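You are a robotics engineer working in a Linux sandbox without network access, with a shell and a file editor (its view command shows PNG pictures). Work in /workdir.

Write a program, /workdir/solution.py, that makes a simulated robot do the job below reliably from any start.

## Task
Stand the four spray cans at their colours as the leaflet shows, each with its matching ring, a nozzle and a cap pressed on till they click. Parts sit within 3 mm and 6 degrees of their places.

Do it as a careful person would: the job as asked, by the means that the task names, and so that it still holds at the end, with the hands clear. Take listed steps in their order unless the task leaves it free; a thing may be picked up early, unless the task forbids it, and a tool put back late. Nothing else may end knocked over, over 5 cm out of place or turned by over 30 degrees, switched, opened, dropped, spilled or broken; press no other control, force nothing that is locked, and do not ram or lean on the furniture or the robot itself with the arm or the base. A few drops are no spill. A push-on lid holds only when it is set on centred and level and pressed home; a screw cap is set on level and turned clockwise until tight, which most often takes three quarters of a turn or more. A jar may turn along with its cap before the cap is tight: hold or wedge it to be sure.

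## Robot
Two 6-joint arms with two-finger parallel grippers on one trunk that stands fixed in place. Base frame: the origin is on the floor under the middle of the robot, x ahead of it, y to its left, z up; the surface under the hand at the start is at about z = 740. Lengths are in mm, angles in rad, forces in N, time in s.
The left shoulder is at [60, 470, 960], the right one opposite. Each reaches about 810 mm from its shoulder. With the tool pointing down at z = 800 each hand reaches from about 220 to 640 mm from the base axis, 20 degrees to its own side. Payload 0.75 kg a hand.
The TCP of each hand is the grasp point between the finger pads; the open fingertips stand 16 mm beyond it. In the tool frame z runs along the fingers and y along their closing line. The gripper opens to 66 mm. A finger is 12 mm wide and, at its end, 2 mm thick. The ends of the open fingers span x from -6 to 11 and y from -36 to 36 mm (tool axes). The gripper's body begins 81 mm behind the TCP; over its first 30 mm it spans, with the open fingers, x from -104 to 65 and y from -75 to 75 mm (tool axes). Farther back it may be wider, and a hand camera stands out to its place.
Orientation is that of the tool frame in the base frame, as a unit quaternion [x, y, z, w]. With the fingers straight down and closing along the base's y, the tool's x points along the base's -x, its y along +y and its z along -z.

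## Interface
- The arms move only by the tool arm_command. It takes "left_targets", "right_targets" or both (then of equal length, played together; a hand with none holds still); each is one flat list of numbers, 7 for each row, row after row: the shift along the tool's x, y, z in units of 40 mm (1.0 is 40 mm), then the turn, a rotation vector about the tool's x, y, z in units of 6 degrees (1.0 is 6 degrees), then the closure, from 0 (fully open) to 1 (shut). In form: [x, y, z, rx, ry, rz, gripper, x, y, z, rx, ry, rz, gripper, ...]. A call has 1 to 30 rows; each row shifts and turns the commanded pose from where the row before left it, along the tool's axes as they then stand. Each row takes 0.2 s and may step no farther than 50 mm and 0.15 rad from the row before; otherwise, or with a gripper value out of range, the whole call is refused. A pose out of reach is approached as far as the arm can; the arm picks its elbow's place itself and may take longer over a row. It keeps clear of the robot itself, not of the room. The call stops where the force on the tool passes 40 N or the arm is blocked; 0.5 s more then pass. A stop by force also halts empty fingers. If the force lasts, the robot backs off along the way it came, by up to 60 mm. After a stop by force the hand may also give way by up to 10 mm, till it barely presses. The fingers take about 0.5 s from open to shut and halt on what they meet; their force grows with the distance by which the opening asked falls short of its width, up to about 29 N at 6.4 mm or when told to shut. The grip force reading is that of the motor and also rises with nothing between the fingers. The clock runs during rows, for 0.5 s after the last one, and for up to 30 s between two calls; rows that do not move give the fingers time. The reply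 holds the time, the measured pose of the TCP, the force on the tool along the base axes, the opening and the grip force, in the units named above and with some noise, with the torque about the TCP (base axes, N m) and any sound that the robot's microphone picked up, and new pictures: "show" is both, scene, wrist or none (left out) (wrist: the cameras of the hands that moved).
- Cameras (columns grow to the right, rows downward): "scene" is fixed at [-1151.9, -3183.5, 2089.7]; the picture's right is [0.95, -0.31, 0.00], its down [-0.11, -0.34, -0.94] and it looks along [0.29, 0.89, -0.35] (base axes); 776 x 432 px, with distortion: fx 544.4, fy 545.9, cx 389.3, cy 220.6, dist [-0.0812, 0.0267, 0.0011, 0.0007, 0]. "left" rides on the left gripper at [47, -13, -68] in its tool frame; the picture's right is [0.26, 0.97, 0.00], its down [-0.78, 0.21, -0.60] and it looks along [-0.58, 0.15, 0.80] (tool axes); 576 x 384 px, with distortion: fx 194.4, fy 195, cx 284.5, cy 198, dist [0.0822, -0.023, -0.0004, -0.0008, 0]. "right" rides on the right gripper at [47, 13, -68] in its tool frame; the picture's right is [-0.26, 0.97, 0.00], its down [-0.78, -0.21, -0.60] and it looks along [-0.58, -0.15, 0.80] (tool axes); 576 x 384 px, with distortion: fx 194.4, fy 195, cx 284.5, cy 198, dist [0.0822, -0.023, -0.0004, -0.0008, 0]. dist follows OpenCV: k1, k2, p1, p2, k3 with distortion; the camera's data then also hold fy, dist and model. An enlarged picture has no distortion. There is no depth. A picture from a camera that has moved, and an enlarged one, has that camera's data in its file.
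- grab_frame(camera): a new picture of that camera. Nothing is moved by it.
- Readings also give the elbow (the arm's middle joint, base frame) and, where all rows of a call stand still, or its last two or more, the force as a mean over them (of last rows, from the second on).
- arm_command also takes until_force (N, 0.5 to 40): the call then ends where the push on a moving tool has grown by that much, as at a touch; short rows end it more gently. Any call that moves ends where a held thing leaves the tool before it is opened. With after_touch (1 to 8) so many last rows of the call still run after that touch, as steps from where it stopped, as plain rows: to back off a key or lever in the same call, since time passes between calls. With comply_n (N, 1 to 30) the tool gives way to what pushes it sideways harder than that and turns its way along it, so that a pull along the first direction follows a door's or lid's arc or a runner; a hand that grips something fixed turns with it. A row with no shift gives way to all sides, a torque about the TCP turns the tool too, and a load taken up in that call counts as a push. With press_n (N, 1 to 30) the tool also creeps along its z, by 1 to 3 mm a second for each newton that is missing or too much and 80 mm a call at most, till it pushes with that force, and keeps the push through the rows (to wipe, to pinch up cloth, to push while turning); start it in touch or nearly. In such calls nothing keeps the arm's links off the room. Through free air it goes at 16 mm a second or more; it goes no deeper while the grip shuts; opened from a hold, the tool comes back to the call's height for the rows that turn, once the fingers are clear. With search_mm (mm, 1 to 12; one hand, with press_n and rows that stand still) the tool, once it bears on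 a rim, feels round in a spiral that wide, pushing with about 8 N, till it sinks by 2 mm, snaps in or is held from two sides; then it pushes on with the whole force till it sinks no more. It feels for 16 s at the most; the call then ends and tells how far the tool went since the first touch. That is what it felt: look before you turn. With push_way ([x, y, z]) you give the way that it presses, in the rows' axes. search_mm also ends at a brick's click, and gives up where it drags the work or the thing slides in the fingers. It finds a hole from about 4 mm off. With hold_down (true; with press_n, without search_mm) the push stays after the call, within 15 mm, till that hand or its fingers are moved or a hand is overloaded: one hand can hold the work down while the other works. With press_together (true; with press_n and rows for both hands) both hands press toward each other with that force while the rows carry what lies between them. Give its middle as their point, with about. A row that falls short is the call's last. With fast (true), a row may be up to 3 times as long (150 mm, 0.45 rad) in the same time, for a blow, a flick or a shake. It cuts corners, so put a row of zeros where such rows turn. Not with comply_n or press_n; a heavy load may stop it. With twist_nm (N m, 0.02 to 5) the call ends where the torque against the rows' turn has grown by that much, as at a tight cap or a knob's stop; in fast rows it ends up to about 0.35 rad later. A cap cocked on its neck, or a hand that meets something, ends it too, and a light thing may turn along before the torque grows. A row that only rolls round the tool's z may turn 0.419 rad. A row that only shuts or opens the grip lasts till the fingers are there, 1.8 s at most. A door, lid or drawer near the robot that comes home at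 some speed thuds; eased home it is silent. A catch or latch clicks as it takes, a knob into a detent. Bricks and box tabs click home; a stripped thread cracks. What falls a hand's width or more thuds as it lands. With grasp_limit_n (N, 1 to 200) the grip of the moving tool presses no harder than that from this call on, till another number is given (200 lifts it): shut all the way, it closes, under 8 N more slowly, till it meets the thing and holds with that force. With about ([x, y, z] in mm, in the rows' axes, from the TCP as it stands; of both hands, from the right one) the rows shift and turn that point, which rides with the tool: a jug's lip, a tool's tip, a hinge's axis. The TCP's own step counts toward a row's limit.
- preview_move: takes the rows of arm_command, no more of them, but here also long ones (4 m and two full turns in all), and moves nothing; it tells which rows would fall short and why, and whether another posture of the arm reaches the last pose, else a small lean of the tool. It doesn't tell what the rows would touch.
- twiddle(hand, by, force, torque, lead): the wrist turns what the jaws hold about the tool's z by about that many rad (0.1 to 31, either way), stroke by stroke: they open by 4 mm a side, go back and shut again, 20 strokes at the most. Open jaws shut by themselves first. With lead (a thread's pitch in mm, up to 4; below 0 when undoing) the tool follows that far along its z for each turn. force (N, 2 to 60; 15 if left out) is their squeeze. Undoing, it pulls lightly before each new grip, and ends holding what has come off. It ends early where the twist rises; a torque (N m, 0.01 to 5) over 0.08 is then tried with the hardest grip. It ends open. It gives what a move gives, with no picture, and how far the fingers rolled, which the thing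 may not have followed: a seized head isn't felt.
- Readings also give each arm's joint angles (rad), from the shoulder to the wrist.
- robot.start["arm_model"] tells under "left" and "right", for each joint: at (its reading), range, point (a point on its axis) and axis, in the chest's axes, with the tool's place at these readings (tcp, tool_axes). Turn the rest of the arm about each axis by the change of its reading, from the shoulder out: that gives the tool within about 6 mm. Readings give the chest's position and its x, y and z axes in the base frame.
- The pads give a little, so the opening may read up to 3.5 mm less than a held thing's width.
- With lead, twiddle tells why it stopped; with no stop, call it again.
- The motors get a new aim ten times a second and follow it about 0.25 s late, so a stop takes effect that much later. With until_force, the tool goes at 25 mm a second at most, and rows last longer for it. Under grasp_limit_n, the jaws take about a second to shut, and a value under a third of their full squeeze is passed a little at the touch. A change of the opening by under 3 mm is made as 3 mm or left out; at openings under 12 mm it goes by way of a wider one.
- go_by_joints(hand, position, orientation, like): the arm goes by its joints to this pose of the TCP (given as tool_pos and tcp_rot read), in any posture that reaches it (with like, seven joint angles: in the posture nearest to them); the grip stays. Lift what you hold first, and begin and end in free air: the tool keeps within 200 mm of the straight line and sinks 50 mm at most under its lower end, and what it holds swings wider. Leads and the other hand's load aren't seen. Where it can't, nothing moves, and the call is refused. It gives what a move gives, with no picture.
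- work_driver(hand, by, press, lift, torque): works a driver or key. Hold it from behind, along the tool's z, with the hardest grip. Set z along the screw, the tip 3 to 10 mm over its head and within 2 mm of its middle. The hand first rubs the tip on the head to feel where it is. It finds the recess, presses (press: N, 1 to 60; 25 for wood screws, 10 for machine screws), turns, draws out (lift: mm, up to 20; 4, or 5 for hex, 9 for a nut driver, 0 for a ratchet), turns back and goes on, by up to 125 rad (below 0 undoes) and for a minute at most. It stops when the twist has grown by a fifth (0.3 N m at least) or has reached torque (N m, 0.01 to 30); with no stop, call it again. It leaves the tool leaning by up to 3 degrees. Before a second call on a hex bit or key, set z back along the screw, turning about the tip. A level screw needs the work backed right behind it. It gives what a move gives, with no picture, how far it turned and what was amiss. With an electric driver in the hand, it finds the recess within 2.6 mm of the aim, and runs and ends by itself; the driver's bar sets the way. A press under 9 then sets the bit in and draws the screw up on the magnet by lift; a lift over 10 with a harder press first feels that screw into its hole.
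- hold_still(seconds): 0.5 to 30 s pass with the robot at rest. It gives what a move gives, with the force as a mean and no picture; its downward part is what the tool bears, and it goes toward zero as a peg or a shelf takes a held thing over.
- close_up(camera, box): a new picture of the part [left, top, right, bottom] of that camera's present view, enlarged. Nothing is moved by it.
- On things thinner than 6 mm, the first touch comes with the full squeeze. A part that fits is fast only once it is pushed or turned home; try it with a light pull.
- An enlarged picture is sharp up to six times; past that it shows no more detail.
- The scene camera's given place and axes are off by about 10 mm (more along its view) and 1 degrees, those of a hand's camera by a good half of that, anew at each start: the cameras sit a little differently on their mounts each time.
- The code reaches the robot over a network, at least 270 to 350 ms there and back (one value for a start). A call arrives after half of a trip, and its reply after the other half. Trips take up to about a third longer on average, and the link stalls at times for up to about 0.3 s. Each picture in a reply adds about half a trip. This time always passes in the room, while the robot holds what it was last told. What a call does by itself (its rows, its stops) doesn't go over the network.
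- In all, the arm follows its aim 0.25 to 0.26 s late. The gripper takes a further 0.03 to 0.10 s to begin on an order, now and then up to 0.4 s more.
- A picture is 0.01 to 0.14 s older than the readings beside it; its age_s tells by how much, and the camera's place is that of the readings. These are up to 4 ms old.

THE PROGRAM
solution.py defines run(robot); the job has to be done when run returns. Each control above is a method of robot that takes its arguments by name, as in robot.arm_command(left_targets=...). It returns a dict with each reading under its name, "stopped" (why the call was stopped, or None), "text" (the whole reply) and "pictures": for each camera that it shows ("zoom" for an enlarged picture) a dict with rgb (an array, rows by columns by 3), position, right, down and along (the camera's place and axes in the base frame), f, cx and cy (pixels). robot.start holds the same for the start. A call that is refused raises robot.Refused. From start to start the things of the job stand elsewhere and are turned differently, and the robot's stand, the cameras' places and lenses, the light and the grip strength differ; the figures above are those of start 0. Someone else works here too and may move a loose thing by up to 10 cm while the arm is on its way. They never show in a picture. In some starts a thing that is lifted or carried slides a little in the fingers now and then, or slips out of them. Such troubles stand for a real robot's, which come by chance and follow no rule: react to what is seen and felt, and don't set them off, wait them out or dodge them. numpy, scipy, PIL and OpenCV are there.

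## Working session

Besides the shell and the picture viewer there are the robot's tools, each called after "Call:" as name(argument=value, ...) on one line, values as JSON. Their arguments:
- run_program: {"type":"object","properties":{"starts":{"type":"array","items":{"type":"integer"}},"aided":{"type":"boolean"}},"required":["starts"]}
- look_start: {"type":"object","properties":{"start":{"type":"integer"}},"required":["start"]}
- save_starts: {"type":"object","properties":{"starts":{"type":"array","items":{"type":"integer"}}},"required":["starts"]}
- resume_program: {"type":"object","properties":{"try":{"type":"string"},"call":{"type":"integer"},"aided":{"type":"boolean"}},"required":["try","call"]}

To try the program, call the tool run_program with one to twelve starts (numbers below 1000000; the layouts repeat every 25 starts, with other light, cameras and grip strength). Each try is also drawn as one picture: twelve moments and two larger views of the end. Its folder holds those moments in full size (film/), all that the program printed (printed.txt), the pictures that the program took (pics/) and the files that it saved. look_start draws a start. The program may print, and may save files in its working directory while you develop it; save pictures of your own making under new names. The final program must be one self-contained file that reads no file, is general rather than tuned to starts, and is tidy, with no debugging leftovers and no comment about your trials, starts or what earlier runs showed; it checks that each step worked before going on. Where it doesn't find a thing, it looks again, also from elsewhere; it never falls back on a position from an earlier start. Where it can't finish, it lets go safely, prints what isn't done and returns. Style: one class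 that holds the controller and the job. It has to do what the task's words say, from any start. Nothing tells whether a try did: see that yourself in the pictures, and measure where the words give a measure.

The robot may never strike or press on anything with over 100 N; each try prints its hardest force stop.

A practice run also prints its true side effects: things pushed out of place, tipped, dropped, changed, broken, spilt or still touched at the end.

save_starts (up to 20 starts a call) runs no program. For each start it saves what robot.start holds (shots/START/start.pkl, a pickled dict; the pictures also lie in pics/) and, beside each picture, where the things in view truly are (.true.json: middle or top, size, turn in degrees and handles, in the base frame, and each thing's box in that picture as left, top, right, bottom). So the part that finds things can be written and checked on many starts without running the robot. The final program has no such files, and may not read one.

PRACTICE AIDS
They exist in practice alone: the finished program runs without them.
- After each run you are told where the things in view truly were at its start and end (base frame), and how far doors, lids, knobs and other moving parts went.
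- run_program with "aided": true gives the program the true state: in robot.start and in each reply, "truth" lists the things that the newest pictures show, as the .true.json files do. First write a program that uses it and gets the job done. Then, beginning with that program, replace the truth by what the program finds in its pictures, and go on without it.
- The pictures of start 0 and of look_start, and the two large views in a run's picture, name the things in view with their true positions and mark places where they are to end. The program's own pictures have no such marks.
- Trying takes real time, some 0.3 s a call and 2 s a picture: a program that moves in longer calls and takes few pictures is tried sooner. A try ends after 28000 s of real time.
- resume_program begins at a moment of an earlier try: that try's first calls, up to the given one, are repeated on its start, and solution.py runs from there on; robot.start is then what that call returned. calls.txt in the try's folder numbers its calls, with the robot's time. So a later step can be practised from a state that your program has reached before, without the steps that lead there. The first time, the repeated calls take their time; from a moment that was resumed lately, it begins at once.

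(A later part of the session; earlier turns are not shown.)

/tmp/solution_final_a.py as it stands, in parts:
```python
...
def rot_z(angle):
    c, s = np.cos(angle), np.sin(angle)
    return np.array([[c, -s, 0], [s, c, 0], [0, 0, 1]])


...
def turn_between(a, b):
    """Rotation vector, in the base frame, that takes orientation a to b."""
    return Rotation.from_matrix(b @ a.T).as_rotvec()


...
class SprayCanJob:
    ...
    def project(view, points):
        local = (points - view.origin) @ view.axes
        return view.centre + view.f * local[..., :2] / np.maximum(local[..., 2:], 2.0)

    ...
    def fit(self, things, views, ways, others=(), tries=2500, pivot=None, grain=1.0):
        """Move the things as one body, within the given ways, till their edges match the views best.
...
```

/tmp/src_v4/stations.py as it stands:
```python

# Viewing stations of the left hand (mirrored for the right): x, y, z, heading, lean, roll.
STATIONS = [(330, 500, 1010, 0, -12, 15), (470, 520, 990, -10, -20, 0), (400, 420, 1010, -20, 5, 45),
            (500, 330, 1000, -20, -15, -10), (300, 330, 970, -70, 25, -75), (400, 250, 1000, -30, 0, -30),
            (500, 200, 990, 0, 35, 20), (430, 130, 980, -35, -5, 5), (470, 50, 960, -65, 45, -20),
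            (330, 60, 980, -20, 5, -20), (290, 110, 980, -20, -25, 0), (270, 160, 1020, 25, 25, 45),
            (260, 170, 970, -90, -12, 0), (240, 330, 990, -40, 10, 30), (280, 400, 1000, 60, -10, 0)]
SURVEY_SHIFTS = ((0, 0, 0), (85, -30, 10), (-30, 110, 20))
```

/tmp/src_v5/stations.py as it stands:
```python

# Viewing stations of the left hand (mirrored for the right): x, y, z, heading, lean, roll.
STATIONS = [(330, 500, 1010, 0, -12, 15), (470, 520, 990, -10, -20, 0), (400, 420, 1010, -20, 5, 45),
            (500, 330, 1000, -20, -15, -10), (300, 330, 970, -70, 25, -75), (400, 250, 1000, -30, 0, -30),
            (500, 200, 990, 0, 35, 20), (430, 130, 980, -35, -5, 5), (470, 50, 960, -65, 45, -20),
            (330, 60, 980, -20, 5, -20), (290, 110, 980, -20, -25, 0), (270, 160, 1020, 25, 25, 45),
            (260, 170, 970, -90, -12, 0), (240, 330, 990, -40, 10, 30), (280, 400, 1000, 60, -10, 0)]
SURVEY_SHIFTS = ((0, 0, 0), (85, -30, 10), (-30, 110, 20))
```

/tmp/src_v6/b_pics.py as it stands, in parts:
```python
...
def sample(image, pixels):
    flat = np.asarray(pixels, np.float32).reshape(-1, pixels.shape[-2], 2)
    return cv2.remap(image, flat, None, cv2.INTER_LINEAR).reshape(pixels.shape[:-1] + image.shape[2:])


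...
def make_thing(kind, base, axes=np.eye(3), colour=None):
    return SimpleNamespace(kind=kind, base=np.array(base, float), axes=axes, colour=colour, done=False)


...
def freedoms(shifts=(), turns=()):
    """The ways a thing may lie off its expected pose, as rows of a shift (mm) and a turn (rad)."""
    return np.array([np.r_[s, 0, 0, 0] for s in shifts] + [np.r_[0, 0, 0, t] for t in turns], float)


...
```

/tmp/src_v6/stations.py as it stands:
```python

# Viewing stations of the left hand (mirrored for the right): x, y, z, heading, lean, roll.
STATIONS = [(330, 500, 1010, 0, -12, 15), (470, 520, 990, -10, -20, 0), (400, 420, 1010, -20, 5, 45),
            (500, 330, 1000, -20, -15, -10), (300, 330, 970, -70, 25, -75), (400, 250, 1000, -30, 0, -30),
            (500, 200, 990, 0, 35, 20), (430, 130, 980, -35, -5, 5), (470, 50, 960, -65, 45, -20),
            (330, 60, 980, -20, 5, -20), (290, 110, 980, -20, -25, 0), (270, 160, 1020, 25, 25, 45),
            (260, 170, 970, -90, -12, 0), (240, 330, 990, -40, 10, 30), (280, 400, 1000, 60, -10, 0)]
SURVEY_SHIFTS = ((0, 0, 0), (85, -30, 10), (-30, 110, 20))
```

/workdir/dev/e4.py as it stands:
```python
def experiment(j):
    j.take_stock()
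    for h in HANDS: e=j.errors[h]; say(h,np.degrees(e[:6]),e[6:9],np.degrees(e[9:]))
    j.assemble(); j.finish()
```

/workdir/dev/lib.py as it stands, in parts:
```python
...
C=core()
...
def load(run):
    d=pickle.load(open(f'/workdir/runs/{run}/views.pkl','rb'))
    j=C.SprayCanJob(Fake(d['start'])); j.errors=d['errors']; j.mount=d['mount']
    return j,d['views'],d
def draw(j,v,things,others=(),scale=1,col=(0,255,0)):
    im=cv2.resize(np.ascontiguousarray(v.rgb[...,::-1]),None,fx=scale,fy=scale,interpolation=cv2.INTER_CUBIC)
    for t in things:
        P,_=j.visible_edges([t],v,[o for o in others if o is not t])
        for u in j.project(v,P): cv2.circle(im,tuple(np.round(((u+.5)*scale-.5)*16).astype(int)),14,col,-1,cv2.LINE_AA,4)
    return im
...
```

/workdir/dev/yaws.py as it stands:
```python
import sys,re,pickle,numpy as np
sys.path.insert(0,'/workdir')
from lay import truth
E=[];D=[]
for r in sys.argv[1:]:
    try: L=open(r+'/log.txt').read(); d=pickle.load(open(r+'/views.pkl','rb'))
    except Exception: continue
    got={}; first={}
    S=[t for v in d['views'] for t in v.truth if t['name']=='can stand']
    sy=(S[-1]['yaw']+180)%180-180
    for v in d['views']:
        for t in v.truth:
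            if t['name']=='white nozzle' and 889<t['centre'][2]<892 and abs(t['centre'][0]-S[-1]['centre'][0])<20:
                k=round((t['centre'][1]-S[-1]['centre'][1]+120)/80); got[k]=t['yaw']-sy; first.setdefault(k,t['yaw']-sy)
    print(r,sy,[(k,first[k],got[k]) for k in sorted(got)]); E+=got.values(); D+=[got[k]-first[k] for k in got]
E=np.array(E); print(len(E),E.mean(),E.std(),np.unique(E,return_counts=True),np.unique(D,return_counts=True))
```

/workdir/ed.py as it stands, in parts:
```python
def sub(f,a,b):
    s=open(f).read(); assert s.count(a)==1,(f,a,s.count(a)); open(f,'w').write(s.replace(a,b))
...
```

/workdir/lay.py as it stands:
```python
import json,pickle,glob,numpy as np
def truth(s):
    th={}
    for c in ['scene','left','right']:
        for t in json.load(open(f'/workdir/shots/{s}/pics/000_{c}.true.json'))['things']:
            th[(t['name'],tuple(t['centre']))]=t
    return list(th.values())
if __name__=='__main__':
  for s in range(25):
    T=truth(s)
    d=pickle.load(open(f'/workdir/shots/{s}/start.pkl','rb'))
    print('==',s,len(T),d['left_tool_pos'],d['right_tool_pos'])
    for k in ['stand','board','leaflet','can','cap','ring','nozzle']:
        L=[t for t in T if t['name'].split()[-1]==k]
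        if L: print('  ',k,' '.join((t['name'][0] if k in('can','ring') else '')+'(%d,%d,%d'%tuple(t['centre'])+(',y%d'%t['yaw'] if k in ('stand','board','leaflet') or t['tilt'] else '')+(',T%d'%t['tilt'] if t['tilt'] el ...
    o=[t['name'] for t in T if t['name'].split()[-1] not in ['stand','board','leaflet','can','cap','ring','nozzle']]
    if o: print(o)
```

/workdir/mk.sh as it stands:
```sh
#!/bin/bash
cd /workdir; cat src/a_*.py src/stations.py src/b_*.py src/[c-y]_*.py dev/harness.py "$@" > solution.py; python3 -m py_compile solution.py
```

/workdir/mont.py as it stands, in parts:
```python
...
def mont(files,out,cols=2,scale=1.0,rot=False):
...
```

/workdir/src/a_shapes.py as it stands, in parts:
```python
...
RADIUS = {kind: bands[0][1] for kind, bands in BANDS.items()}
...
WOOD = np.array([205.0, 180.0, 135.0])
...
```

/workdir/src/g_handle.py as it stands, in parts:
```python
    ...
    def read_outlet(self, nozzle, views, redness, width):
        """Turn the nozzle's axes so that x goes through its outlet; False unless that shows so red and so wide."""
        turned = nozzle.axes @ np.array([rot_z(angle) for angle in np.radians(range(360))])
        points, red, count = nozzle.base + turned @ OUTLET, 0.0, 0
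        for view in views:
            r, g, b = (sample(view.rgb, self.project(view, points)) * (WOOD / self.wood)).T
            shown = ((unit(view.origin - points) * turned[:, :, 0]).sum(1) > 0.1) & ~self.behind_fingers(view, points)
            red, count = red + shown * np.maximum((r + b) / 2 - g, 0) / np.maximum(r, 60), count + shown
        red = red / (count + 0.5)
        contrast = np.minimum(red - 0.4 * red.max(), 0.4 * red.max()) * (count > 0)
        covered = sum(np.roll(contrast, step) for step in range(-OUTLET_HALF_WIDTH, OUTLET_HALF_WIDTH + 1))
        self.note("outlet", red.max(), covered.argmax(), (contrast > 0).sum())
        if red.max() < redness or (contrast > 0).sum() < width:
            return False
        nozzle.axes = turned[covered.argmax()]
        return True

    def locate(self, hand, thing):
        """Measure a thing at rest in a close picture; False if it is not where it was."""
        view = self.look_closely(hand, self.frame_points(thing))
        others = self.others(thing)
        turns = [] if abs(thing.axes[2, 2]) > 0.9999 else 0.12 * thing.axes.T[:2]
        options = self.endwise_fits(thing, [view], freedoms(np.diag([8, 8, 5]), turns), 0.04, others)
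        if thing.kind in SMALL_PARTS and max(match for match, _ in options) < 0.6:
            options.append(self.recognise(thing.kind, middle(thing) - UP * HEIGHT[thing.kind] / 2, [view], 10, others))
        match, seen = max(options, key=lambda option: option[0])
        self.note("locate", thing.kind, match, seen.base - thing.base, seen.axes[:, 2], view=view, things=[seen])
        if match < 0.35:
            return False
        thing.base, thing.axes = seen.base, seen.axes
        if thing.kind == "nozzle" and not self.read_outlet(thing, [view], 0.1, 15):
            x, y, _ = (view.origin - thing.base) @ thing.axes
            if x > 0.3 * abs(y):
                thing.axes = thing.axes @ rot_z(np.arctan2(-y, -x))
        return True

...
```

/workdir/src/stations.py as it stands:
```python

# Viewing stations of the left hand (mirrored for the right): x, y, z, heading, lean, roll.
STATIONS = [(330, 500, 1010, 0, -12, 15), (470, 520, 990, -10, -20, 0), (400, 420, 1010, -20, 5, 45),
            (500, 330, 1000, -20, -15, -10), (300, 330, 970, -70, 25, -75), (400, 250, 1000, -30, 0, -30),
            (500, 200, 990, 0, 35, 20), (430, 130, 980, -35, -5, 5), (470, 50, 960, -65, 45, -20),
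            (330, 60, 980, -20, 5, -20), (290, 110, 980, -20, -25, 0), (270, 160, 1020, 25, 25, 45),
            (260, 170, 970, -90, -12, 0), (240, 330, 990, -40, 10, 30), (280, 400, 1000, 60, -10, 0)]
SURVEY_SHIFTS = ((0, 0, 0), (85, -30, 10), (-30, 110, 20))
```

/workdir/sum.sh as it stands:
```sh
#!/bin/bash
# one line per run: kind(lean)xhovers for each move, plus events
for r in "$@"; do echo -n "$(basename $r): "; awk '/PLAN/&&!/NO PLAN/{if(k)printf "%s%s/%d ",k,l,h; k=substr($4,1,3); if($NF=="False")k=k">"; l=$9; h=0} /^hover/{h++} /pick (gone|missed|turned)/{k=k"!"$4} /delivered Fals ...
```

View /tmp/m.png

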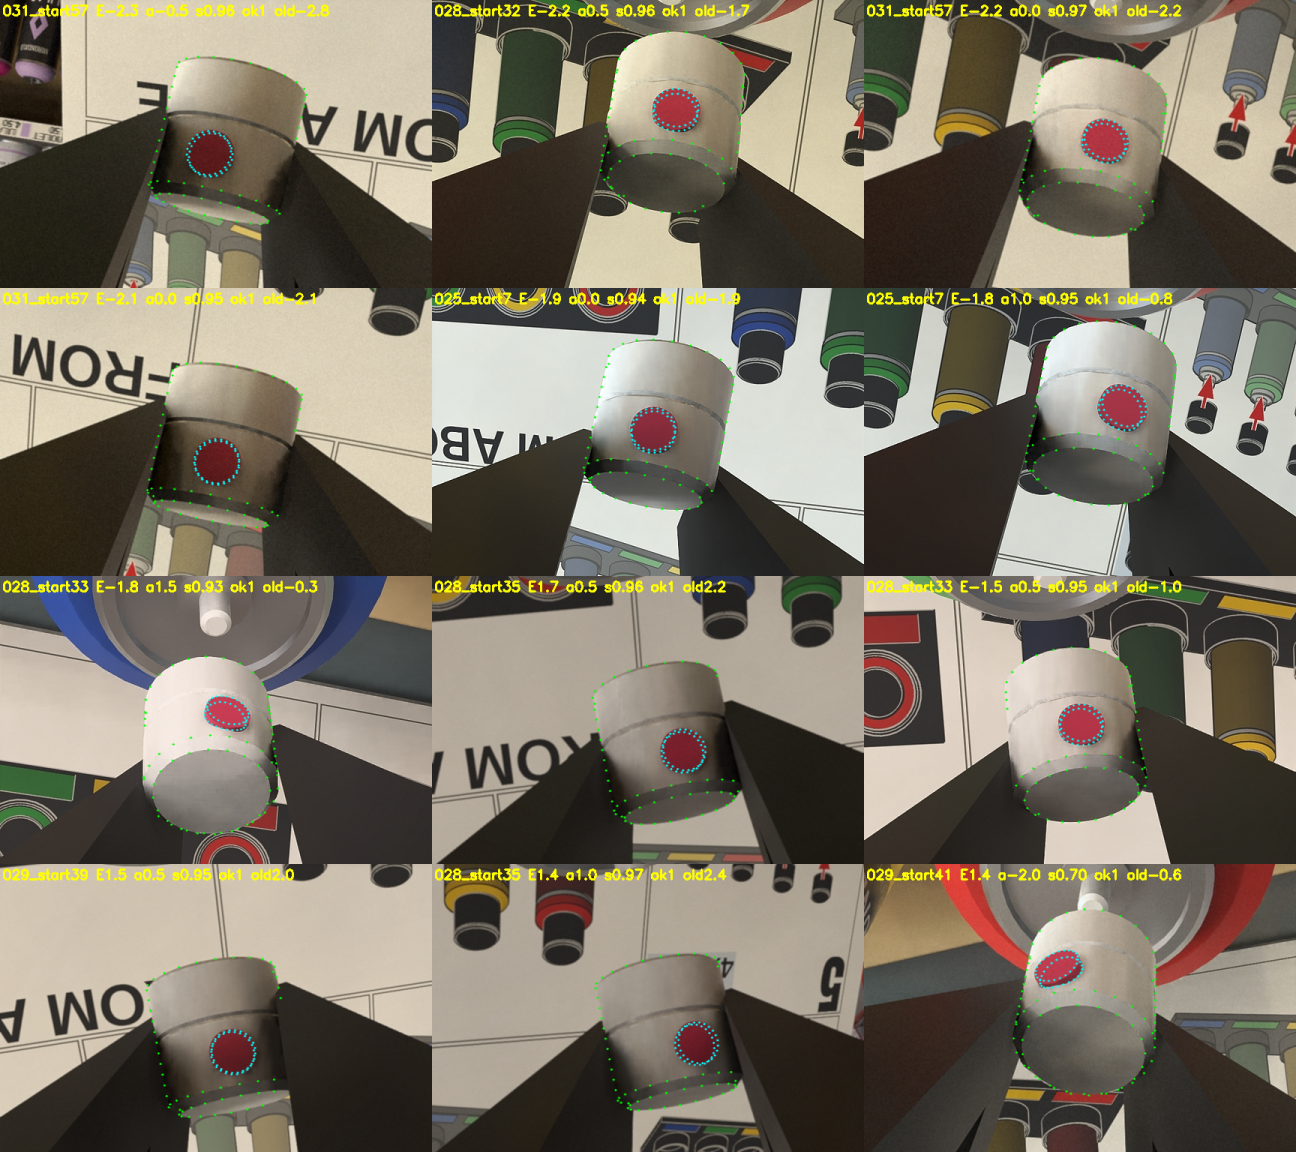

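```bash
cd /workdir && cat ed.py && grep -n "read_outlet" src/*.py && sed -n 60,66p src/a_shapes.py && grep -n "^def tints" -B4 -A16 src/*.py | head -40; cat runs/033_start74/pics/445_zoom.json; cat final.py
```

```text
def sub(f,a,b):
    s=open(f).read(); assert s.count(a)==1,(f,a,s.count(a)); open(f,'w').write(s.replace(a,b))
def cut(f,a,b,new):
    s=open(f).read(); assert s.count(a)==1,(f,a,s.count(a)); i=s.index(a); k=s.index(b,i) if b else len(s); open(f,'w').write(s[:i]+new+s[k:])
src/e_find.py:188:        self.read_outlet(nozzle, self.nearest_views(views, nozzle.base, 12), 0.07 if before else 0.025, 12)
src/g_handle.py:16:    def read_outlet(self, nozzle, views, redness, width):
src/g_handle.py:46:        if thing.kind == "nozzle" and not self.read_outlet(thing, [view], 0.1, 15):
src/g_handle.py:73:        if match < CONVINCING[thing.kind] + 0.08 or with_outlet and not self.read_outlet(seen, [view], 0.12, 27):
src/g_handle.py:190:        read = match > 0.3 and self.read_outlet(seen, [view], 0.12, 27)
src/g_handle.py:191:        if match > 0.3 and not read and not self.read_outlet(seen, [view], 0.12, 8):
                           click=3.0, forces=(12, 18, 24, 30, 36, 42)),
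}
CAN_MASS = 0.2
OUTLET, OUTLET_HALF_WIDTH = np.array([7.9, 0.0, 10.3]), 19

# The fingers' lean from a part's axis and their heading round it (degrees); flat leans serve lying parts only.
LEANS, FLAT_LEANS = (5, 15, 25, 32, 38, 44, 50, 56, 62, 70), (80, 90, 105, 120, 132, 140)
src/b_pics.py-70-def ramp(value, low, high):
src/b_pics.py-71-    return np.clip((value - low) / (high - low), 0, 1)
src/b_pics.py-72-
src/b_pics.py-73-
src/b_pics.py:74:def tints(rgb, wood):
src/b_pics.py-75-    """How much each pixel has of each colour that matters, from 0 to 1, judged against the board's wood."""
src/b_pics.py-76-    r, g, b = np.moveaxis(rgb * (WOOD / wood), -1, 0)
src/b_pics.py-77-    top = np.maximum(np.maximum(r, g), b)
src/b_pics.py-78-    scale = np.maximum(top, 70)
src/b_pics.py-79-    least = np.minimum(np.minimum(r, g), b)
src/b_pics.py-80-    around = cv2.medianBlur(np.minimum(least, 255).astype(np.uint8), 25)
src/b_pics.py-81-    return {"red": ramp((r - np.maximum(g, b)) / scale, 0.25, 0.42),
src/b_pics.py-82-            "yellow": ramp((np.minimum(r, g) - b) / scale, 0.36, 0.48),
src/b_pics.py-83-            "green": ramp((g - np.maximum(r, b)) / scale, 0.1, 0.25),
src/b_pics.py-84-            "blue": ramp((b - np.maximum(r, g)) / scale, 0.14, 0.26),
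src/b_pics.py-85-            "white": ramp(least / np.maximum(around, 90), 1.1, 1.3) * ramp(least / scale, 0.72, 0.84),
src/b_pics.py-86-            "dark": ramp(top, 95, 70),
src/b_pics.py-87-            "wood": ramp((r - b) / scale, 0.12, 0.2)}
src/b_pics.py-88-
src/b_pics.py-89-
src/b_pics.py-90-def spots(mask, zone, patch, surround, count):
{"position": [446.7, -76.9, 954.5], "right": [-0.6236, 0.7737, 0.1115], "down": [0.3851, 0.1801, 0.9052], "along": [0.6803, 0.6073, -0.4103], "f": 1063.2, "cx": 333.4, "cy": 345.7, "age_s": 0.015}import glob,re,py_compile
files=sorted(glob.glob('src/a_*.py'))+['src/stations.py']+sorted(glob.glob('src/b_*.py'))+sorted(glob.glob('src/[c-z]_*.py'))
s=''.join(open(f).read() for f in files)
s=s.replace('''    def note(self, *words, **more):
        pass

''','')
s='\n'.join(l for l in s.split('\n') if not re.match(r'\s*self\.(note|rep|tell)\(',l))
s=re.sub(r'(?<=[^\n])\n(def |class )',r'\n\n\n\1',s)
open('solution.py','w').write(s)
py_compile.compile('solution.py',doraise=True)
print(len(s.split('\n')),'lines; long:',[(i+1,len(l)) for i,l in enumerate(s.split('\n')) if len(l)>120])
```

```bash
cd /workdir && cp -r src /tmp/src_final_a && python3 - <<'E'
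from ed import *
sub('src/a_shapes.py','''OUTLET, OUTLET_HALF_WIDTH = np.array([7.9, 0.0, 10.3]), 19
''','''# A nozzle's outlet is a red stub: its middle, half its width round the nozzle (degrees), and points on its two rims.
OUTLET, OUTLET_HALF_WIDTH = np.array([7.9, 0.0, 10.3]), 19
OUTLET_RIMS = np.array([[x, 2.4 * np.cos(angle), 10.4 + 2.4 * np.sin(angle)] for angle in np.radians(range(0, 360, 15))
                        for x in (8.2, np.sqrt(RADIUS["nozzle"] ** 2 - (2.4 * np.cos(angle)) ** 2))])
''')
sub('src/b_pics.py','''def spots(mask''','''def crimson(rgb, wood):
    """How much each pixel has of the colour of a nozzle's outlet."""
    r, g, b = np.moveaxis(rgb * (WOOD / wood), -1, 0)
    return np.maximum((r + b) / 2 - g, 0) / np.maximum(r, 60)


def spots(mask''')
sub('src/g_handle.py','''            r, g, b = (sample(view.rgb, self.project(view, points)) * (WOOD / self.wood)).T
''','''            seen = crimson(sample(view.rgb, self.project(view, points)), self.wood)
''')
sub('src/g_handle.py','''red + shown * np.maximum((r + b) / 2 - g, 0) / np.maximum(r, 60), count + shown''','''red + shown * seen, count + shown''')
sub('src/g_handle.py','''    def locate(self, hand, thing):''','''    def gauge_outlet(self, nozzle, view):
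        """Turn the nozzle's axes till its outlet best covers the red in a close picture; False if much is hidden."""
        if not self.read_outlet(nozzle, [view], 0.12, 27):
            return False
        points = nozzle.base + (OUTLET + np.mgrid[0:1, -1:2, -1:2].reshape(3, -1).T) @ nozzle.axes.T
        outlet = np.median(sample(view.rgb, self.project(view, points)), axis=0)
        evidence = np.clip(2.5 * crimson(view.rgb, self.wood) / max(crimson(outlet, self.wood), 0.1) - 1, -1, 1)
        evidence *= view.rgb[..., 0] > 0.45 * outlet[0]

        def covered(axes):
            corners = 16 * self.project(view, nozzle.base + OUTLET_RIMS @ axes.T)
            mask = np.zeros(evidence.shape, np.uint8)
            return evidence[cv2.fillConvexPoly(mask, cv2.convexHull(corners.astype(np.int32)), 1, shift=4) > 0].sum()

        angles = np.radians(sorted(np.arange(-8, 8.1, 0.5), key=abs))
        nozzle.axes = max((nozzle.axes @ rot_z(angle) for angle in angles), key=covered)
        return True

    def locate(self, hand, thing):''')
sub('src/g_handle.py','with_outlet and not self.read_outlet(seen, [view], 0.12, 27)','with_outlet and not self.gauge_outlet(seen, view)')
sub('src/g_handle.py','read = match > 0.3 and self.read_outlet(seen, [view], 0.12, 27)','read = match > 0.3 and self.gauge_outlet(seen, view)')
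E
cd dev && cat > t68.py <<'E'
from lib import *
import json,time
from types import SimpleNamespace as NS
K=pickle.load(open('/tmp/keep.pkl','rb')); R=np.load('/tmp/R.npy')
j,_,_=load('032_start63')
w=lambda a:(a+180)%360-180
E=[];t0=time.time()
for run,v,t,yaw,wood in K:
    j.wood=np.array([205.,175,128])
    n=C.make_thing('nozzle',t.base,t.axes)
    ok=j.gauge_outlet(n,v)
    E.append(w(yaw-np.degrees(np.arctan2(n.axes[1,0],n.axes[0,0]))-90) if ok else np.nan)
E=np.array(E); m=np.isfinite(E); L=R[:,6]==1
final=R[:,0]-R[:,1]+E
print('n %d  rms %.2f  left %.2f right %.2f max %.1f | final rms %.2f max %.1f'%(m.sum(),np.sqrt((E[m]**2).mean()),E[m&L].mean(),E[m&~L].mean(),np.abs(E[m]).max(),np.sqrt((final[m]**2).mean()),np.abs(final[m]).max()),(time.time()-t0)/len(K))
# pictures of an unaided run
from scipy.spatial.transform import Rotation
ims=[]
for f,hand in (('445','right'),('482','left'),('517','left'),('552','left')):
    p=json.load(open(f'/workdir/runs/033_start74/pics/{f}_zoom.json')); rgb=cv2.imread(f'/workdir/runs/033_start74/pics/{f}_zoom.png')[...,::-1].copy()
    axes=Rotation.from_matrix(np.c_[p['right'],p['down'],p['along']]).as_matrix()
    tool=axes@j.mount[hand][1].T; tcp=np.array(p['position'])-tool@j.mount[hand][0]
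    v=NS(hand=hand,rgb=rgb,f=p['f'],centre=np.array([p['cx'],p['cy']]),inside=np.ones(rgb.shape[:2],np.uint8),origin=np.array(p['position']),axes=axes,tcp=tcp,tool=tool,width=16.5)
    best=[]
    for k in range(6):
        n=C.make_thing('nozzle',tcp+tool@[7,0,12.5]-[0,0,9]+np.random.default_rng(k).normal(size=3)*2)
        mt=j.fit([n],[v],C.freedoms(np.diag([8,8,8]),np.diag([.15,.15,0])[:2]),tries=20000); best.append((mt,k,n))
    mt,_,n=max(best); a=C.make_thing('nozzle',n.base,n.axes); b=C.make_thing('nozzle',n.base,n.axes)
    j.read_outlet(a,[v],.12,20); j.gauge_outlet(b,v)
    print(f,mt,np.degrees(C.turn_between(a.axes,b.axes)))
    im=draw(j,v,[n])
    for t,c in ((a,(255,0,0)),(b,(255,255,0))):
        for u in j.project(v,t.base+C.OUTLET_RIMS@t.axes.T): cv2.circle(im,tuple(np.round(u*16).astype(int)),14,c,-1,cv2.LINE_AA,4)
    ims.append(im)
mont(ims,'/tmp/m.png',2,1)
E
python3 t68.py
```

```text
n 173  rms 0.68  left -0.25 right 0.04 max 2.2 | final rms 0.66 max 2.0 0.008097305092760312
445 0.7386870980262756 [0.01 0.13 3.5 ]
482 0.5391958355903625 [ 0.02 -0.01 -0.5 ]
517 0.5844964385032654 [0. 0. 0.]
552 0.5631739497184753 [0. 0. 0.]
```

View /tmp/m.png

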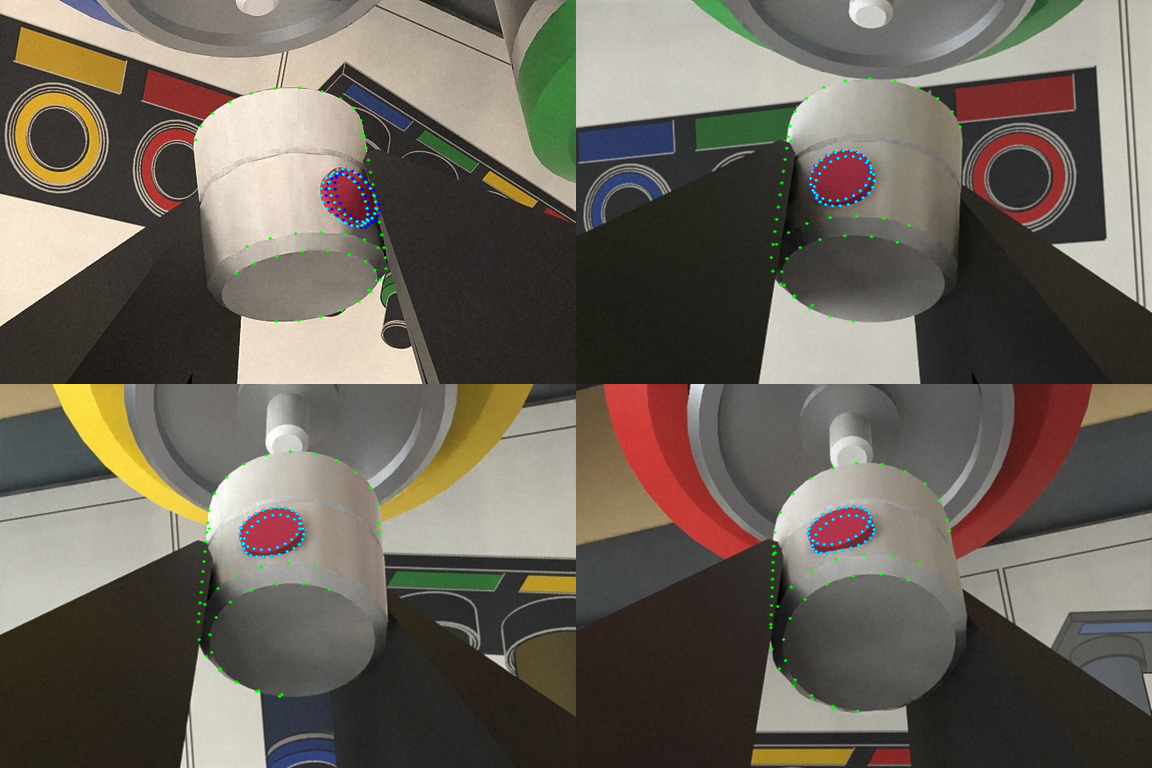

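```bash
cd /workdir && ./mk.sh dev/e4.py
```

```text
(no output)
```

Call:
run_program(starts=[74,48,79,80,81,82,85,102], aided=true)

```text
start 74: the program ran to its end; ended at 1490 s after 765 calls; force stops 0; side effects: none; picture: runs/034_start74/film.png
truly, at the start (base frame, mm): can stand middle [490.0, 100.0, 764.0], turned -90.0 degrees; red spray can middle [366.0, 299.0, 813.0], turned -56.0 degrees; yellow spray can middle [461.0, 465.0, 813.0], turned -63.0 degrees; green spray can middle [546.0, 349.0, 813.0], turned 95.0 degrees; blue spray can middle [345.0, 392.0, 813.0], turned 58.0 degrees; red colour ring middle [364.0, 40.0, 754.0], turned -114.0 degrees; white nozzle middle [308.0, 190.0, 755.0], turned -90.0 degrees; black safety cap middle [386.0, -145.0, 763.0], turned 24.0 degrees; yellow colour ring middle [385.0, 225.0, 754.0], turned -90.0 degrees; white nozzle middle [308.0, 130.0, 755.0], turned -90.0 degrees; black safety cap middle [437.0, -320.0, 755.0], turned -98.0 degrees; green colour ring middle [339.0, -54.0, 754.0], turned 157.0 degrees; white nozzle middle [308.0, 70.0, 755.0], turned -90.0 degrees; black safety cap middle [560.0, -119.0, 763.0], turned 0.0 degrees; blue colour ring middle [385.0, 142.0, 754.0], turned -90.0 degrees; white nozzle middle [308.0, 10.0, 755.0], turned -90.0 degrees
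truly, at the end (base frame, mm): can stand middle [490.0, 100.0, 764.0], turned -90.0 degrees; red spray can middle [500.0, 219.0, 823.0], turned -85.0 degrees; yellow spray can middle [501.0, 139.0, 823.0], turned -112.0 degrees; green spray can middle [501.0, 59.0, 823.0], turned 65.0 degrees; blue spray can middle [500.0, -20.0, 823.0], turned 108.0 degrees; red colour ring middle [500.0, 219.0, 870.0], turned -92.0 degrees; black safety cap middle [501.0, 59.0, 890.0], turned 75.0 degrees; yellow colour ring middle [501.0, 139.0, 870.0], turned -58.0 degrees; black safety cap middle [500.0, 219.0, 890.0], turned -76.0 degrees; green colour ring middle [501.0, 59.0, 870.0], turned 179.0 degrees; black safety cap middle [500.0, -20.0, 890.0], turned -10.0 degrees; blue colour ring middle [500.0, -20.0, 870.0], turned -171.0 degrees; black safety cap middle [501.0, 139.0, 890.0], turned 157.0 degrees
All four cans are complete.
stacks {'red': 4, 'yellow': 4, 'green': 4, 'blue': 4} cpu 147

start 48: the program ran to its end; ended at 1545 s after 766 calls; force stops 0; side effects: none; picture: runs/034_start48/film.png
truly, at the start (base frame, mm): can stand middle [488.0, -42.0, 764.0], turned -89.0 degrees; red spray can middle [438.0, 198.0, 813.0], turned -61.0 degrees; yellow spray can middle [376.0, 383.0, 805.0], turned 74.0 degrees; green spray can middle [547.0, 214.0, 813.0], turned 106.0 degrees; blue spray can middle [334.0, 235.0, 813.0], turned -62.0 degrees; red colour ring middle [383.0, -84.0, 754.0], turned -89.0 degrees; white nozzle middle [305.0, 46.0, 755.0], turned -89.0 degrees; black safety cap middle [329.0, -271.0, 763.0], turned 119.0 degrees; yellow colour ring middle [353.0, 126.0, 754.0], turned -49.0 degrees; white nozzle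 middle [305.0, -14.0, 755.0], turned -89.0 degrees; black safety cap middle [434.0, -356.0, 763.0], turned -89.0 degrees; green colour ring middle [384.0, -167.0, 754.0], turned -89.0 degrees; white nozzle middle [306.0, -74.0, 755.0], turned -89.0 degrees; black safety cap middle [472.0, -268.0, 763.0], turned -80.0 degrees; blue colour ring middle [382.0, -1.0, 754.0], turned -89.0 degrees; white nozzle middle [307.0, -134.0, 755.0], turned -89.0 degrees
truly, at the end (base frame, mm): can stand middle [488.0, -42.0, 764.0], turned -90.0 degrees; red spray can middle [496.0, 78.0, 823.0], turned -42.0 degrees; yellow spray can middle [497.0, -3.0, 823.0], turned 124.0 degrees; green spray can middle [497.0, -82.0, 823.0], turned 65.0 degrees; blue spray can middle [499.0, -162.0, 823.0], turned -73.0 degrees; red colour ring middle [496.0, 78.0, 870.0], turned -69.0 degrees; black safety cap middle [496.0, 78.0, 890.0], turned 108.0 degrees; yellow colour ring middle [497.0, -3.0, 870.0], turned -50.0 degrees; black safety cap middle [497.0, -82.0, 890.0], turned -18.0 degrees; green colour ring middle [497.0, -82.0, 870.0], turned -116.0 degrees; black safety cap middle [497.0, -3.0, 890.0], turned -141.0 degrees; blue colour ring middle [499.0, -162.0, 870.0], turned -119.0 degrees; white nozzle middle [499.0, -162.0, 890.0], turned -90.0 degrees; black safety cap middle [499.0, -162.0, 890.0], turned -125.0 degrees
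All four cans are complete.
stacks {'red': 4, 'yellow': 4, 'green': 4, 'blue': 4} cpu 151

start 79: the program ran to its end; ended at 1763 s after 914 calls; force stops 0; side effects: none; picture: runs/034_start79/film.png
truly, at the start (base frame, mm): can stand middle [443.0, 100.0, 764.0], turned -91.0 degrees; red spray can middle [376.0, 345.0, 813.0], turned -91.0 degrees; yellow spray can middle [412.0, 441.0, 813.0], turned -114.0 degrees; green spray can middle [510.0, 330.0, 813.0], turned 170.0 degrees; blue spray can middle [299.0, 388.0, 813.0], turned -110.0 degrees; red colour ring middle [338.0, 60.0, 754.0], turned -91.0 degrees; white nozzle middle [262.0, 192.0, 755.0], turned -91.0 degrees; black safety cap middle [297.0, -180.0, 763.0], turned -36.0 degrees; yellow colour ring middle [309.0, 243.0, 754.0], turned -85.0 degrees; black safety cap middle [370.0, -224.0, 763.0], turned -91.0 degrees; green colour ring middle [332.0, -41.0, 754.0], turned -74.0 degrees; black safety cap middle [433.0, -128.0, 763.0], turned -127.0 degrees; blue colour ring middle [324.0, 140.0, 754.0], turned -55.0 degrees; white nozzle middle [260.0, 12.0, 755.0], turned -91.0 degrees; black safety cap middle [469.0, -309.0, 759.0], turned -22.0 degrees; custom can board middle [373.0, 100.0, 744.0], turned -91.0 degrees
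truly, at the end (base frame, mm): can stand middle [443.0, 99.0, 764.0], turned -91.0 degrees; red spray can middle [454.0, 218.0, 823.0], turned -131.0 degrees; yellow spray can middle [454.0, 139.0, 823.0], turned -176.0 degrees; green spray can middle [453.0, 59.0, 823.0], turned 140.0 degrees; blue spray can middle [452.0, -21.0, 823.0], turned -71.0 degrees; red colour ring middle [455.0, 218.0, 870.0], turned -75.0 degrees; black safety cap middle [453.0, 59.0, 890.0], turned -97.0 degrees; yellow colour ring middle [454.0, 139.0, 870.0], turned -86.0 degrees; black safety cap middle [454.0, 139.0, 890.0], turned -108.0 degrees; green colour ring middle [453.0, 59.0, 870.0], turned 4.0 degrees; black safety cap middle [452.0, -21.0, 890.0], turned -87.0 degrees; blue colour ring middle [452.0, -21.0, 870.0], turned 15.0 degrees; black safety cap middle [455.0, 218.0, 890.0], turned 158.0 degrees
All four cans are complete.
stacks {'red': 4, 'yellow': 4, 'green': 4, 'blue': 4} cpu 181

start 80: the program ran to its end; ended at 1594 s after 807 calls; force stops 0; side effects: none; picture: runs/034_start80/film.png
truly, at the start (base frame, mm): can stand middle [541.0, -49.0, 764.0], turned -92.0 degrees; red spray can middle [512.0, 182.0, 813.0], turned 154.0 degrees; yellow spray can middle [561.0, 325.0, 813.0], turned 55.0 degrees; green spray can middle [593.0, 157.0, 813.0], turned 96.0 degrees; blue spray can middle [433.0, 238.0, 813.0], turned 164.0 degrees; red colour ring middle [434.0, -86.0, 754.0], turned -92.0 degrees; white nozzle middle [362.0, 47.0, 755.0], turned -92.0 degrees; black safety cap middle [395.0, -240.0, 763.0], turned -102.0 degrees; yellow colour ring middle [425.0, 126.0, 754.0], turned 75.0 degrees; white nozzle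 middle [376.0, -8.0, 755.0], turned 46.0 degrees; black safety cap middle [481.0, -401.0, 763.0], turned -106.0 degrees; green colour ring middle [432.0, -169.0, 754.0], turned -92.0 degrees; white nozzle middle [358.0, -73.0, 755.0], turned -92.0 degrees; black safety cap middle [575.0, -264.0, 763.0], turned -32.0 degrees; blue colour ring middle [437.0, -3.0, 754.0], turned -92.0 degrees; white nozzle middle [356.0, -133.0, 755.0], turned -92.0 degrees
truly, at the end (base frame, mm): can stand middle [541.0, -48.0, 764.0], turned -92.0 degrees; red spray can middle [555.0, 71.0, 823.0], turned 72.0 degrees; yellow spray can middle [552.0, -9.0, 823.0], turned 94.0 degrees; green spray can middle [549.0, -88.0, 823.0], turned 34.0 degrees; blue spray can middle [547.0, -168.0, 823.0], turned 143.0 degrees; red colour ring middle [555.0, 71.0, 870.0], turned -73.0 degrees; black safety cap middle [555.0, 71.0, 890.0], turned -84.0 degrees; yellow colour ring middle [552.0, -9.0, 870.0], turned 162.0 degrees; black safety cap middle [547.0, -168.0, 890.0], turned -47.0 degrees; green colour ring middle [549.0, -88.0, 870.0], turned -132.0 degrees; black safety cap middle [552.0, -9.0, 890.0], turned -84.0 degrees; blue colour ring middle [547.0, -168.0, 870.0], turned -112.0 degrees; white nozzle middle [547.0, -168.0, 890.0], turned -92.0 degrees; black safety cap middle [549.0, -88.0, 890.0], turned 131.0 degrees
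All four cans are complete.
stacks {'red': 4, 'yellow': 4, 'green': 4, 'blue': 4} cpu 171

start 81: the program ran to its end; ended at 1603 s after 808 calls; force stops 0; side effects: none; picture: runs/034_start81/film.png
truly, at the start (base frame, mm): can stand middle [440.0, 50.0, 764.0], turned -90.0 degrees; red spray can middle [304.0, 248.0, 813.0], turned 104.0 degrees; yellow spray can middle [449.0, 540.0, 766.0], turned -1.0 degrees; green spray can middle [453.0, 262.0, 813.0], turned -172.0 degrees; blue spray can middle [349.0, 428.0, 813.0], turned -150.0 degrees; red colour ring middle [335.0, 9.0, 754.0], turned -90.0 degrees; white nozzle middle [258.0, 140.0, 755.0], turned -90.0 degrees; black safety cap middle [293.0, -225.0, 763.0], turned 23.0 degrees; yellow colour ring middle [335.0, 175.0, 754.0], turned -90.0 degrees; white nozzle middle [273.0, 103.0, 755.0], turned 135.0 degrees; black safety cap middle [405.0, -271.0, 763.0], turned -136.0 degrees; green colour ring middle [324.0, -67.0, 754.0], turned -36.0 degrees; white nozzle middle [258.0, 20.0, 755.0], turned -90.0 degrees; black safety cap middle [433.0, -169.0, 763.0], turned 110.0 degrees; blue colour ring middle [335.0, 92.0, 754.0], turned -90.0 degrees; white nozzle middle [258.0, -40.0, 755.0], turned -90.0 degrees
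truly, at the end (base frame, mm): can stand middle [440.0, 49.0, 764.0], turned -90.0 degrees; red spray can middle [450.0, 170.0, 823.0], turned 84.0 degrees; yellow spray can middle [450.0, 89.0, 823.0], turned -117.0 degrees; green spray can middle [450.0, 9.0, 823.0], turned 137.0 degrees; blue spray can middle [449.0, -71.0, 823.0], turned -179.0 degrees; red colour ring middle [450.0, 170.0, 870.0], turned -70.0 degrees; black safety cap middle [450.0, 89.0, 890.0], turned -68.0 degrees; yellow colour ring middle [450.0, 89.0, 870.0], turned -80.0 degrees; black safety cap middle [449.0, -71.0, 890.0], turned -76.0 degrees; green colour ring middle [450.0, 9.0, 870.0], turned -29.0 degrees; black safety cap middle [450.0, 9.0, 890.0], turned 50.0 degrees; blue colour ring middle [449.0, -71.0, 870.0], turned -100.0 degrees; black safety cap middle [450.0, 170.0, 890.0], turned 153.0 degrees
All four cans are complete.
stacks {'red': 4, 'yellow': 4, 'green': 4, 'blue': 4} cpu 171

start 82: the program ran to its end; ended at 1432 s after 717 calls; force stops 0; side effects: none; picture: runs/034_start82/film.png
truly, at the start (base frame, mm): can stand middle [599.0, 39.0, 764.0], turned -90.0 degrees; red spray can middle [470.0, 249.0, 813.0], turned -97.0 degrees; yellow spray can middle [534.0, 474.0, 805.0], turned -40.0 degrees; green spray can middle [600.0, 270.0, 813.0], turned -37.0 degrees; blue spray can middle [452.0, 383.0, 813.0], turned -2.0 degrees; red colour ring middle [494.0, -2.0, 754.0], turned -90.0 degrees; white nozzle middle [418.0, 130.0, 755.0], turned -90.0 degrees; black safety cap middle [501.0, -232.0, 763.0], turned -73.0 degrees; yellow colour ring middle [495.0, 164.0, 754.0], turned -90.0 degrees; white nozzle middle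 [418.0, 70.0, 755.0], turned -90.0 degrees; black safety cap middle [559.0, -302.0, 763.0], turned 99.0 degrees; green colour ring middle [469.0, -128.0, 754.0], turned 50.0 degrees; white nozzle middle [419.0, 33.0, 755.0], turned -78.0 degrees; black safety cap middle [652.0, -178.0, 763.0], turned -108.0 degrees; blue colour ring middle [495.0, 81.0, 754.0], turned -90.0 degrees; white nozzle middle [417.0, -50.0, 755.0], turned -90.0 degrees
truly, at the end (base frame, mm): can stand middle [599.0, 39.0, 764.0], turned -90.0 degrees; red spray can middle [610.0, 158.0, 823.0], turned -146.0 degrees; yellow spray can middle [610.0, 79.0, 823.0], turned -8.0 degrees; green spray can middle [609.0, -1.0, 823.0], turned 33.0 degrees; blue spray can middle [608.0, -82.0, 823.0], turned 158.0 degrees; red colour ring middle [610.0, 158.0, 870.0], turned -72.0 degrees; white nozzle middle [610.0, 158.0, 890.0], turned -90.0 degrees; black safety cap middle [608.0, -82.0, 890.0], turned 27.0 degrees; yellow colour ring middle [610.0, 79.0, 870.0], turned -159.0 degrees; black safety cap middle [610.0, 79.0, 890.0], turned 98.0 degrees; green colour ring middle [609.0, -1.0, 870.0], turned 128.0 degrees; black safety cap middle [609.0, -1.0, 890.0], turned -126.0 degrees; blue colour ring middle [608.0, -82.0, 870.0], turned -111.0 degrees; black safety cap middle [610.0, 158.0, 890.0], turned -2.0 degrees
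All four cans are complete.
stacks {'red': 4, 'yellow': 4, 'green': 4, 'blue': 4} cpu 140

start 85: the program ran to its end; ended at 1463 s after 727 calls; force stops 0; side effects: none; picture: runs/034_start85/film.png
truly, at the start (base frame, mm): can stand middle [591.0, -48.0, 764.0], turned -91.0 degrees; red spray can middle [527.0, 199.0, 813.0], turned -91.0 degrees; yellow spray can middle [594.0, 448.0, 766.0], turned -179.0 degrees; green spray can middle [654.0, 231.0, 813.0], turned -119.0 degrees; blue spray can middle [435.0, 374.0, 805.0], turned 175.0 degrees; red colour ring middle [466.0, -87.0, 754.0], turned -107.0 degrees; white nozzle middle [419.0, 36.0, 755.0], turned 115.0 degrees; black safety cap middle [449.0, -322.0, 763.0], turned 39.0 degrees; yellow colour ring middle [444.0, 121.0, 754.0], turned -33.0 degrees; white nozzle middle [410.0, -13.0, 755.0], turned -91.0 degrees; black safety cap middle [526.0, -360.0, 763.0], turned -68.0 degrees; green colour ring middle [458.0, -209.0, 754.0], turned 63.0 degrees; white nozzle middle [408.0, -73.0, 755.0], turned -91.0 degrees; black safety cap middle [639.0, -300.0, 763.0], turned -19.0 degrees; blue colour ring middle [487.0, -3.0, 754.0], turned -91.0 degrees; white nozzle middle [407.0, -133.0, 755.0], turned -91.0 degrees
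truly, at the end (base frame, mm): can stand middle [591.0, -48.0, 764.0], turned -91.0 degrees; red spray can middle [603.0, 72.0, 823.0], turned -54.0 degrees; yellow spray can middle [602.0, -8.0, 823.0], turned 58.0 degrees; green spray can middle [599.0, -88.0, 823.0], turned -121.0 degrees; blue spray can middle [598.0, -168.0, 823.0], turned -168.0 degrees; red colour ring middle [603.0, 72.0, 870.0], turned -103.0 degrees; black safety cap middle [603.0, 72.0, 890.0], turned 46.0 degrees; yellow colour ring middle [602.0, -8.0, 870.0], turned -86.0 degrees; black safety cap middle [599.0, -88.0, 890.0], turned 51.0 degrees; green colour ring middle [599.0, -88.0, 870.0], turned 144.0 degrees; white nozzle middle [599.0, -88.0, 890.0], turned -91.0 degrees; black safety cap middle [602.0, -8.0, 890.0], turned 28.0 degrees; blue colour ring middle [598.0, -168.0, 870.0], turned -113.0 degrees; white nozzle middle [598.0, -168.0, 890.0], turned -90.0 degrees; black safety cap middle [598.0, -168.0, 890.0], turned -123.0 degrees
All four cans are complete.
stacks {'red': 4, 'yellow': 4, 'green': 4, 'blue': 4} cpu 271

start 102: the program ran to its end; ended at 1774 s after 883 calls; force stops 0; side effects: none; picture: runs/034_start102/film.png
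truly, at the start (base frame, mm): can stand middle [523.0, 49.0, 764.0], turned 95.0 degrees; red spray can middle [410.0, 303.0, 813.0], turned -88.0 degrees; yellow spray can middle [499.0, 541.0, 766.0], turned -178.0 degrees; green spray can middle [548.0, 318.0, 813.0], turned 40.0 degrees; blue spray can middle [388.0, 534.0, 766.0], turned 178.0 degrees; red colour ring middle [386.0, 15.0, 754.0], turned -88.0 degrees; white nozzle middle [304.0, 143.0, 755.0], turned -88.0 degrees; black safety cap middle [429.0, -187.0, 763.0], turned -88.0 degrees; yellow colour ring middle [359.0, 225.0, 754.0], turned 131.0 degrees; white nozzle middle [306.0, 83.0, 755.0], turned -88.0 degrees; black safety cap middle [439.0, -342.0, 760.0], turned -127.0 degrees; green colour ring middle [382.0, -127.0, 754.0], turned 14.0 degrees; white nozzle middle [308.0, 23.0, 755.0], turned -88.0 degrees; black safety cap middle [523.0, -206.0, 763.0], turned -16.0 degrees; blue colour ring middle [383.0, 98.0, 754.0], turned -88.0 degrees; white nozzle middle [338.0, -36.0, 755.0], turned 154.0 degrees
truly, at the end (base frame, mm): can stand middle [523.0, 49.0, 764.0], turned 95.0 degrees; red spray can middle [522.0, -72.0, 823.0], turned -74.0 degrees; yellow spray can middle [515.0, 8.0, 823.0], turned 5.0 degrees; green spray can middle [510.0, 87.0, 823.0], turned 15.0 degrees; blue spray can middle [504.0, 168.0, 823.0], turned -41.0 degrees; red colour ring middle [522.0, -72.0, 870.0], turned -104.0 degrees; white nozzle middle [504.0, 168.0, 890.0], turned 95.0 degrees; black safety cap middle [515.0, 8.0, 890.0], turned -174.0 degrees; yellow colour ring middle [515.0, 8.0, 870.0], turned -147.0 degrees; black safety cap middle [504.0, 168.0, 890.0], turned 31.0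 degrees; green colour ring middle [510.0, 87.0, 870.0], turned 19.0 degrees; black safety cap middle [522.0, -72.0, 890.0], turned -23.0 degrees; blue colour ring middle [504.0, 168.0, 870.0], turned -73.0 degrees; black safety cap middle [510.0, 87.0, 890.0], turned 42.0 degrees
All four cans are complete.
stacks {'red': 4, 'yellow': 4, 'green': 4, 'blue': 4} cpu 223
```

```bash
cd /workdir && python3 final.py && python3 dev/yaws.py runs/034_* && ./sum.sh runs/034_* && cd dev && python3 t64.py ../runs/034_* 2>&1 | head -14
```

```text
1498 lines; long: []
runs/034_start102 -85.0 [(0, 179.0, 179.0), (1, 179.0, 179.0), (2, 178.0, 178.0), (3, 180.0, 180.0)]
runs/034_start48 -90.0 [(0, 1.0, 1.0), (1, 0.0, 0.0), (2, 1.0, 1.0), (3, 0.0, 0.0)]
runs/034_start74 -90.0 [(0, 0.0, 0.0), (1, -1.0, -1.0), (2, 0.0, 0.0)]
runs/034_start79 -91.0 [(0, 0.0, 0.0), (1, 0.0, 0.0), (2, 0.0, 0.0), (3, 0.0, 0.0)]
runs/034_start80 -92.0 [(0, 0.0, 0.0), (1, 1.0, 1.0), (2, 1.0, 1.0), (3, 1.0, 1.0)]
runs/034_start81 -90.0 [(0, 0.0, 0.0), (1, 0.0, 0.0), (2, 0.0, 0.0), (3, 0.0, 0.0)]
runs/034_start82 -90.0 [(0, 0.0, 0.0), (1, 0.0, 0.0), (2, 0.0, 0.0), (3, 0.0, 0.0)]
runs/034_start85 -91.0 [(0, 1.0, 1.0), (1, 0.0, 0.0), (2, -1.0, -1.0), (3, -1.0, -1.0)]
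31 23.193548387096776 59.97279993939119 (array([ -1.,   0.,   1., 178., 179., 180.]), array([ 3, 18,  6,  1,  2,  1])) (array([0.]), array([31]))
034_start102: can50/1 can>32/0 can25/1 can25/1 can50/1 rin38/1 rin25/1 rin38/1 rin5/1 noz!gone44/0 noz44/1 noz!FAIL25/0 noz32/1 noz25/1 noz5/1 cap44/1 cap25/1 cap>5/0 cap25/1 cap>5/0 cap15/1
034_start48: can38/1 can25/1 can>15/0 can32/2 can>5/0 can32/1 rin38/1 rin32/1 rin!gone15/0 rin15/1 rin15/1 noz25/2 noz25/1 noz25/1 noz5/1 cap38/1 cap50/1 cap25/1 cap15/1
034_start74: can38/1 can25/1 can15/1 can5/1 rin38/1 rin25/1 rin15/1 rin!gone5/0 rin15/1 noz25/1 noz25/1 noz15/1 noz5/1 cap38/1 cap44/1 cap>5/0 cap15/1 cap>5/0 cap5/1
034_start79: can!STOP!FAIL32/0 can32/1 can15/1 can5/3 can5/1 rin32/1 rin!gone15/0 rin38/1 rin5/1 rin5/1 noz>5/0 noz25/1 noz>5/0 noz15/1 noz>5/0 noz5/1 noz>5/0 noz5/1 cap25/1 cap44/1 cap50/1 cap>5/0 cap5/1
034_start80: can44/1 can38/1 can>32/0 can38/1 can>5/0 can38/1 rin!FAIL44/1 rin44/1 rin38/1 rin32/1 rin25/1 noz>15/0 noz44/1 noz!gone38/0 noz32/1 noz32/1 noz15/1 cap44/1 cap>5/0 cap32/1 cap32/1 cap25/1
034_start81: can25/1 can>25/0 can15/1 can50/1 can5/1 rin25/1 rin25/1 rin!gone15/0 rin5/1 rin5/1 noz>5/0 noz25/1 noz5/1 noz15/1 noz>5/0 noz5/1 cap32/1 cap15/1 cap44/1 cap>5/0 cap5/1
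034_start82: can62/1 can>38/0 can44/1 can44/1 can32/1 rin50/1 rin44/1 rin38/1 rin32/1 noz50/1 noz44/1 noz44/1 noz32/1 cap50/1 cap44/1 cap>5/0 cap44/1 cap>5/0 cap32/1
034_start85: can70/1 can44/1 can>38/0 can44/1 can>25/0 can44/1 rin50/1 rin44/1 rin38/1 rin32/1 noz>15/0 noz50/1 noz50/1 noz44/1 noz25/1 cap44/1 cap>5/0 cap44/1 cap44/1 cap32/1
31 final, true-est at hover, est-stand, tool spin low, press, lean, left, red, turn, width, hov
[ -0.03  -0.13   0.52  -0.03  -0.02  26.23   0.48   0.27 128.19  38.65   1.03  -3.25  34.9 ]
[  0.69   0.97   3.24   0.13   0.26  14.62   0.5    0.01 169.77   2.58   0.18  57.6   14.14]
right 16 [ 0.12  0.13  0.99  0.02 -0.19] [0.7  1.09 3.42 0.14 0.2 ]
left 15 [-0.2  -0.41  0.01 -0.08  0.15] [0.65 0.72 2.97 0.09 0.2 ]
[ 1.    0.27  0.07  0.23 -0.17 -0.2 ]
sin [-0.09] 0.9712021750895667
sin,hand [-0.8  -0.42] 0.9085219719091302
sin,tan,hand [-2.5   1.66 -0.56] 0.8845040258685852
-90 -40 0  
-40 -25 2 0.42 0.22
-25 -10 11 -0.34 0.59
-10 0 1 2.7 0.0
0 10 2 0.08 2.03
```

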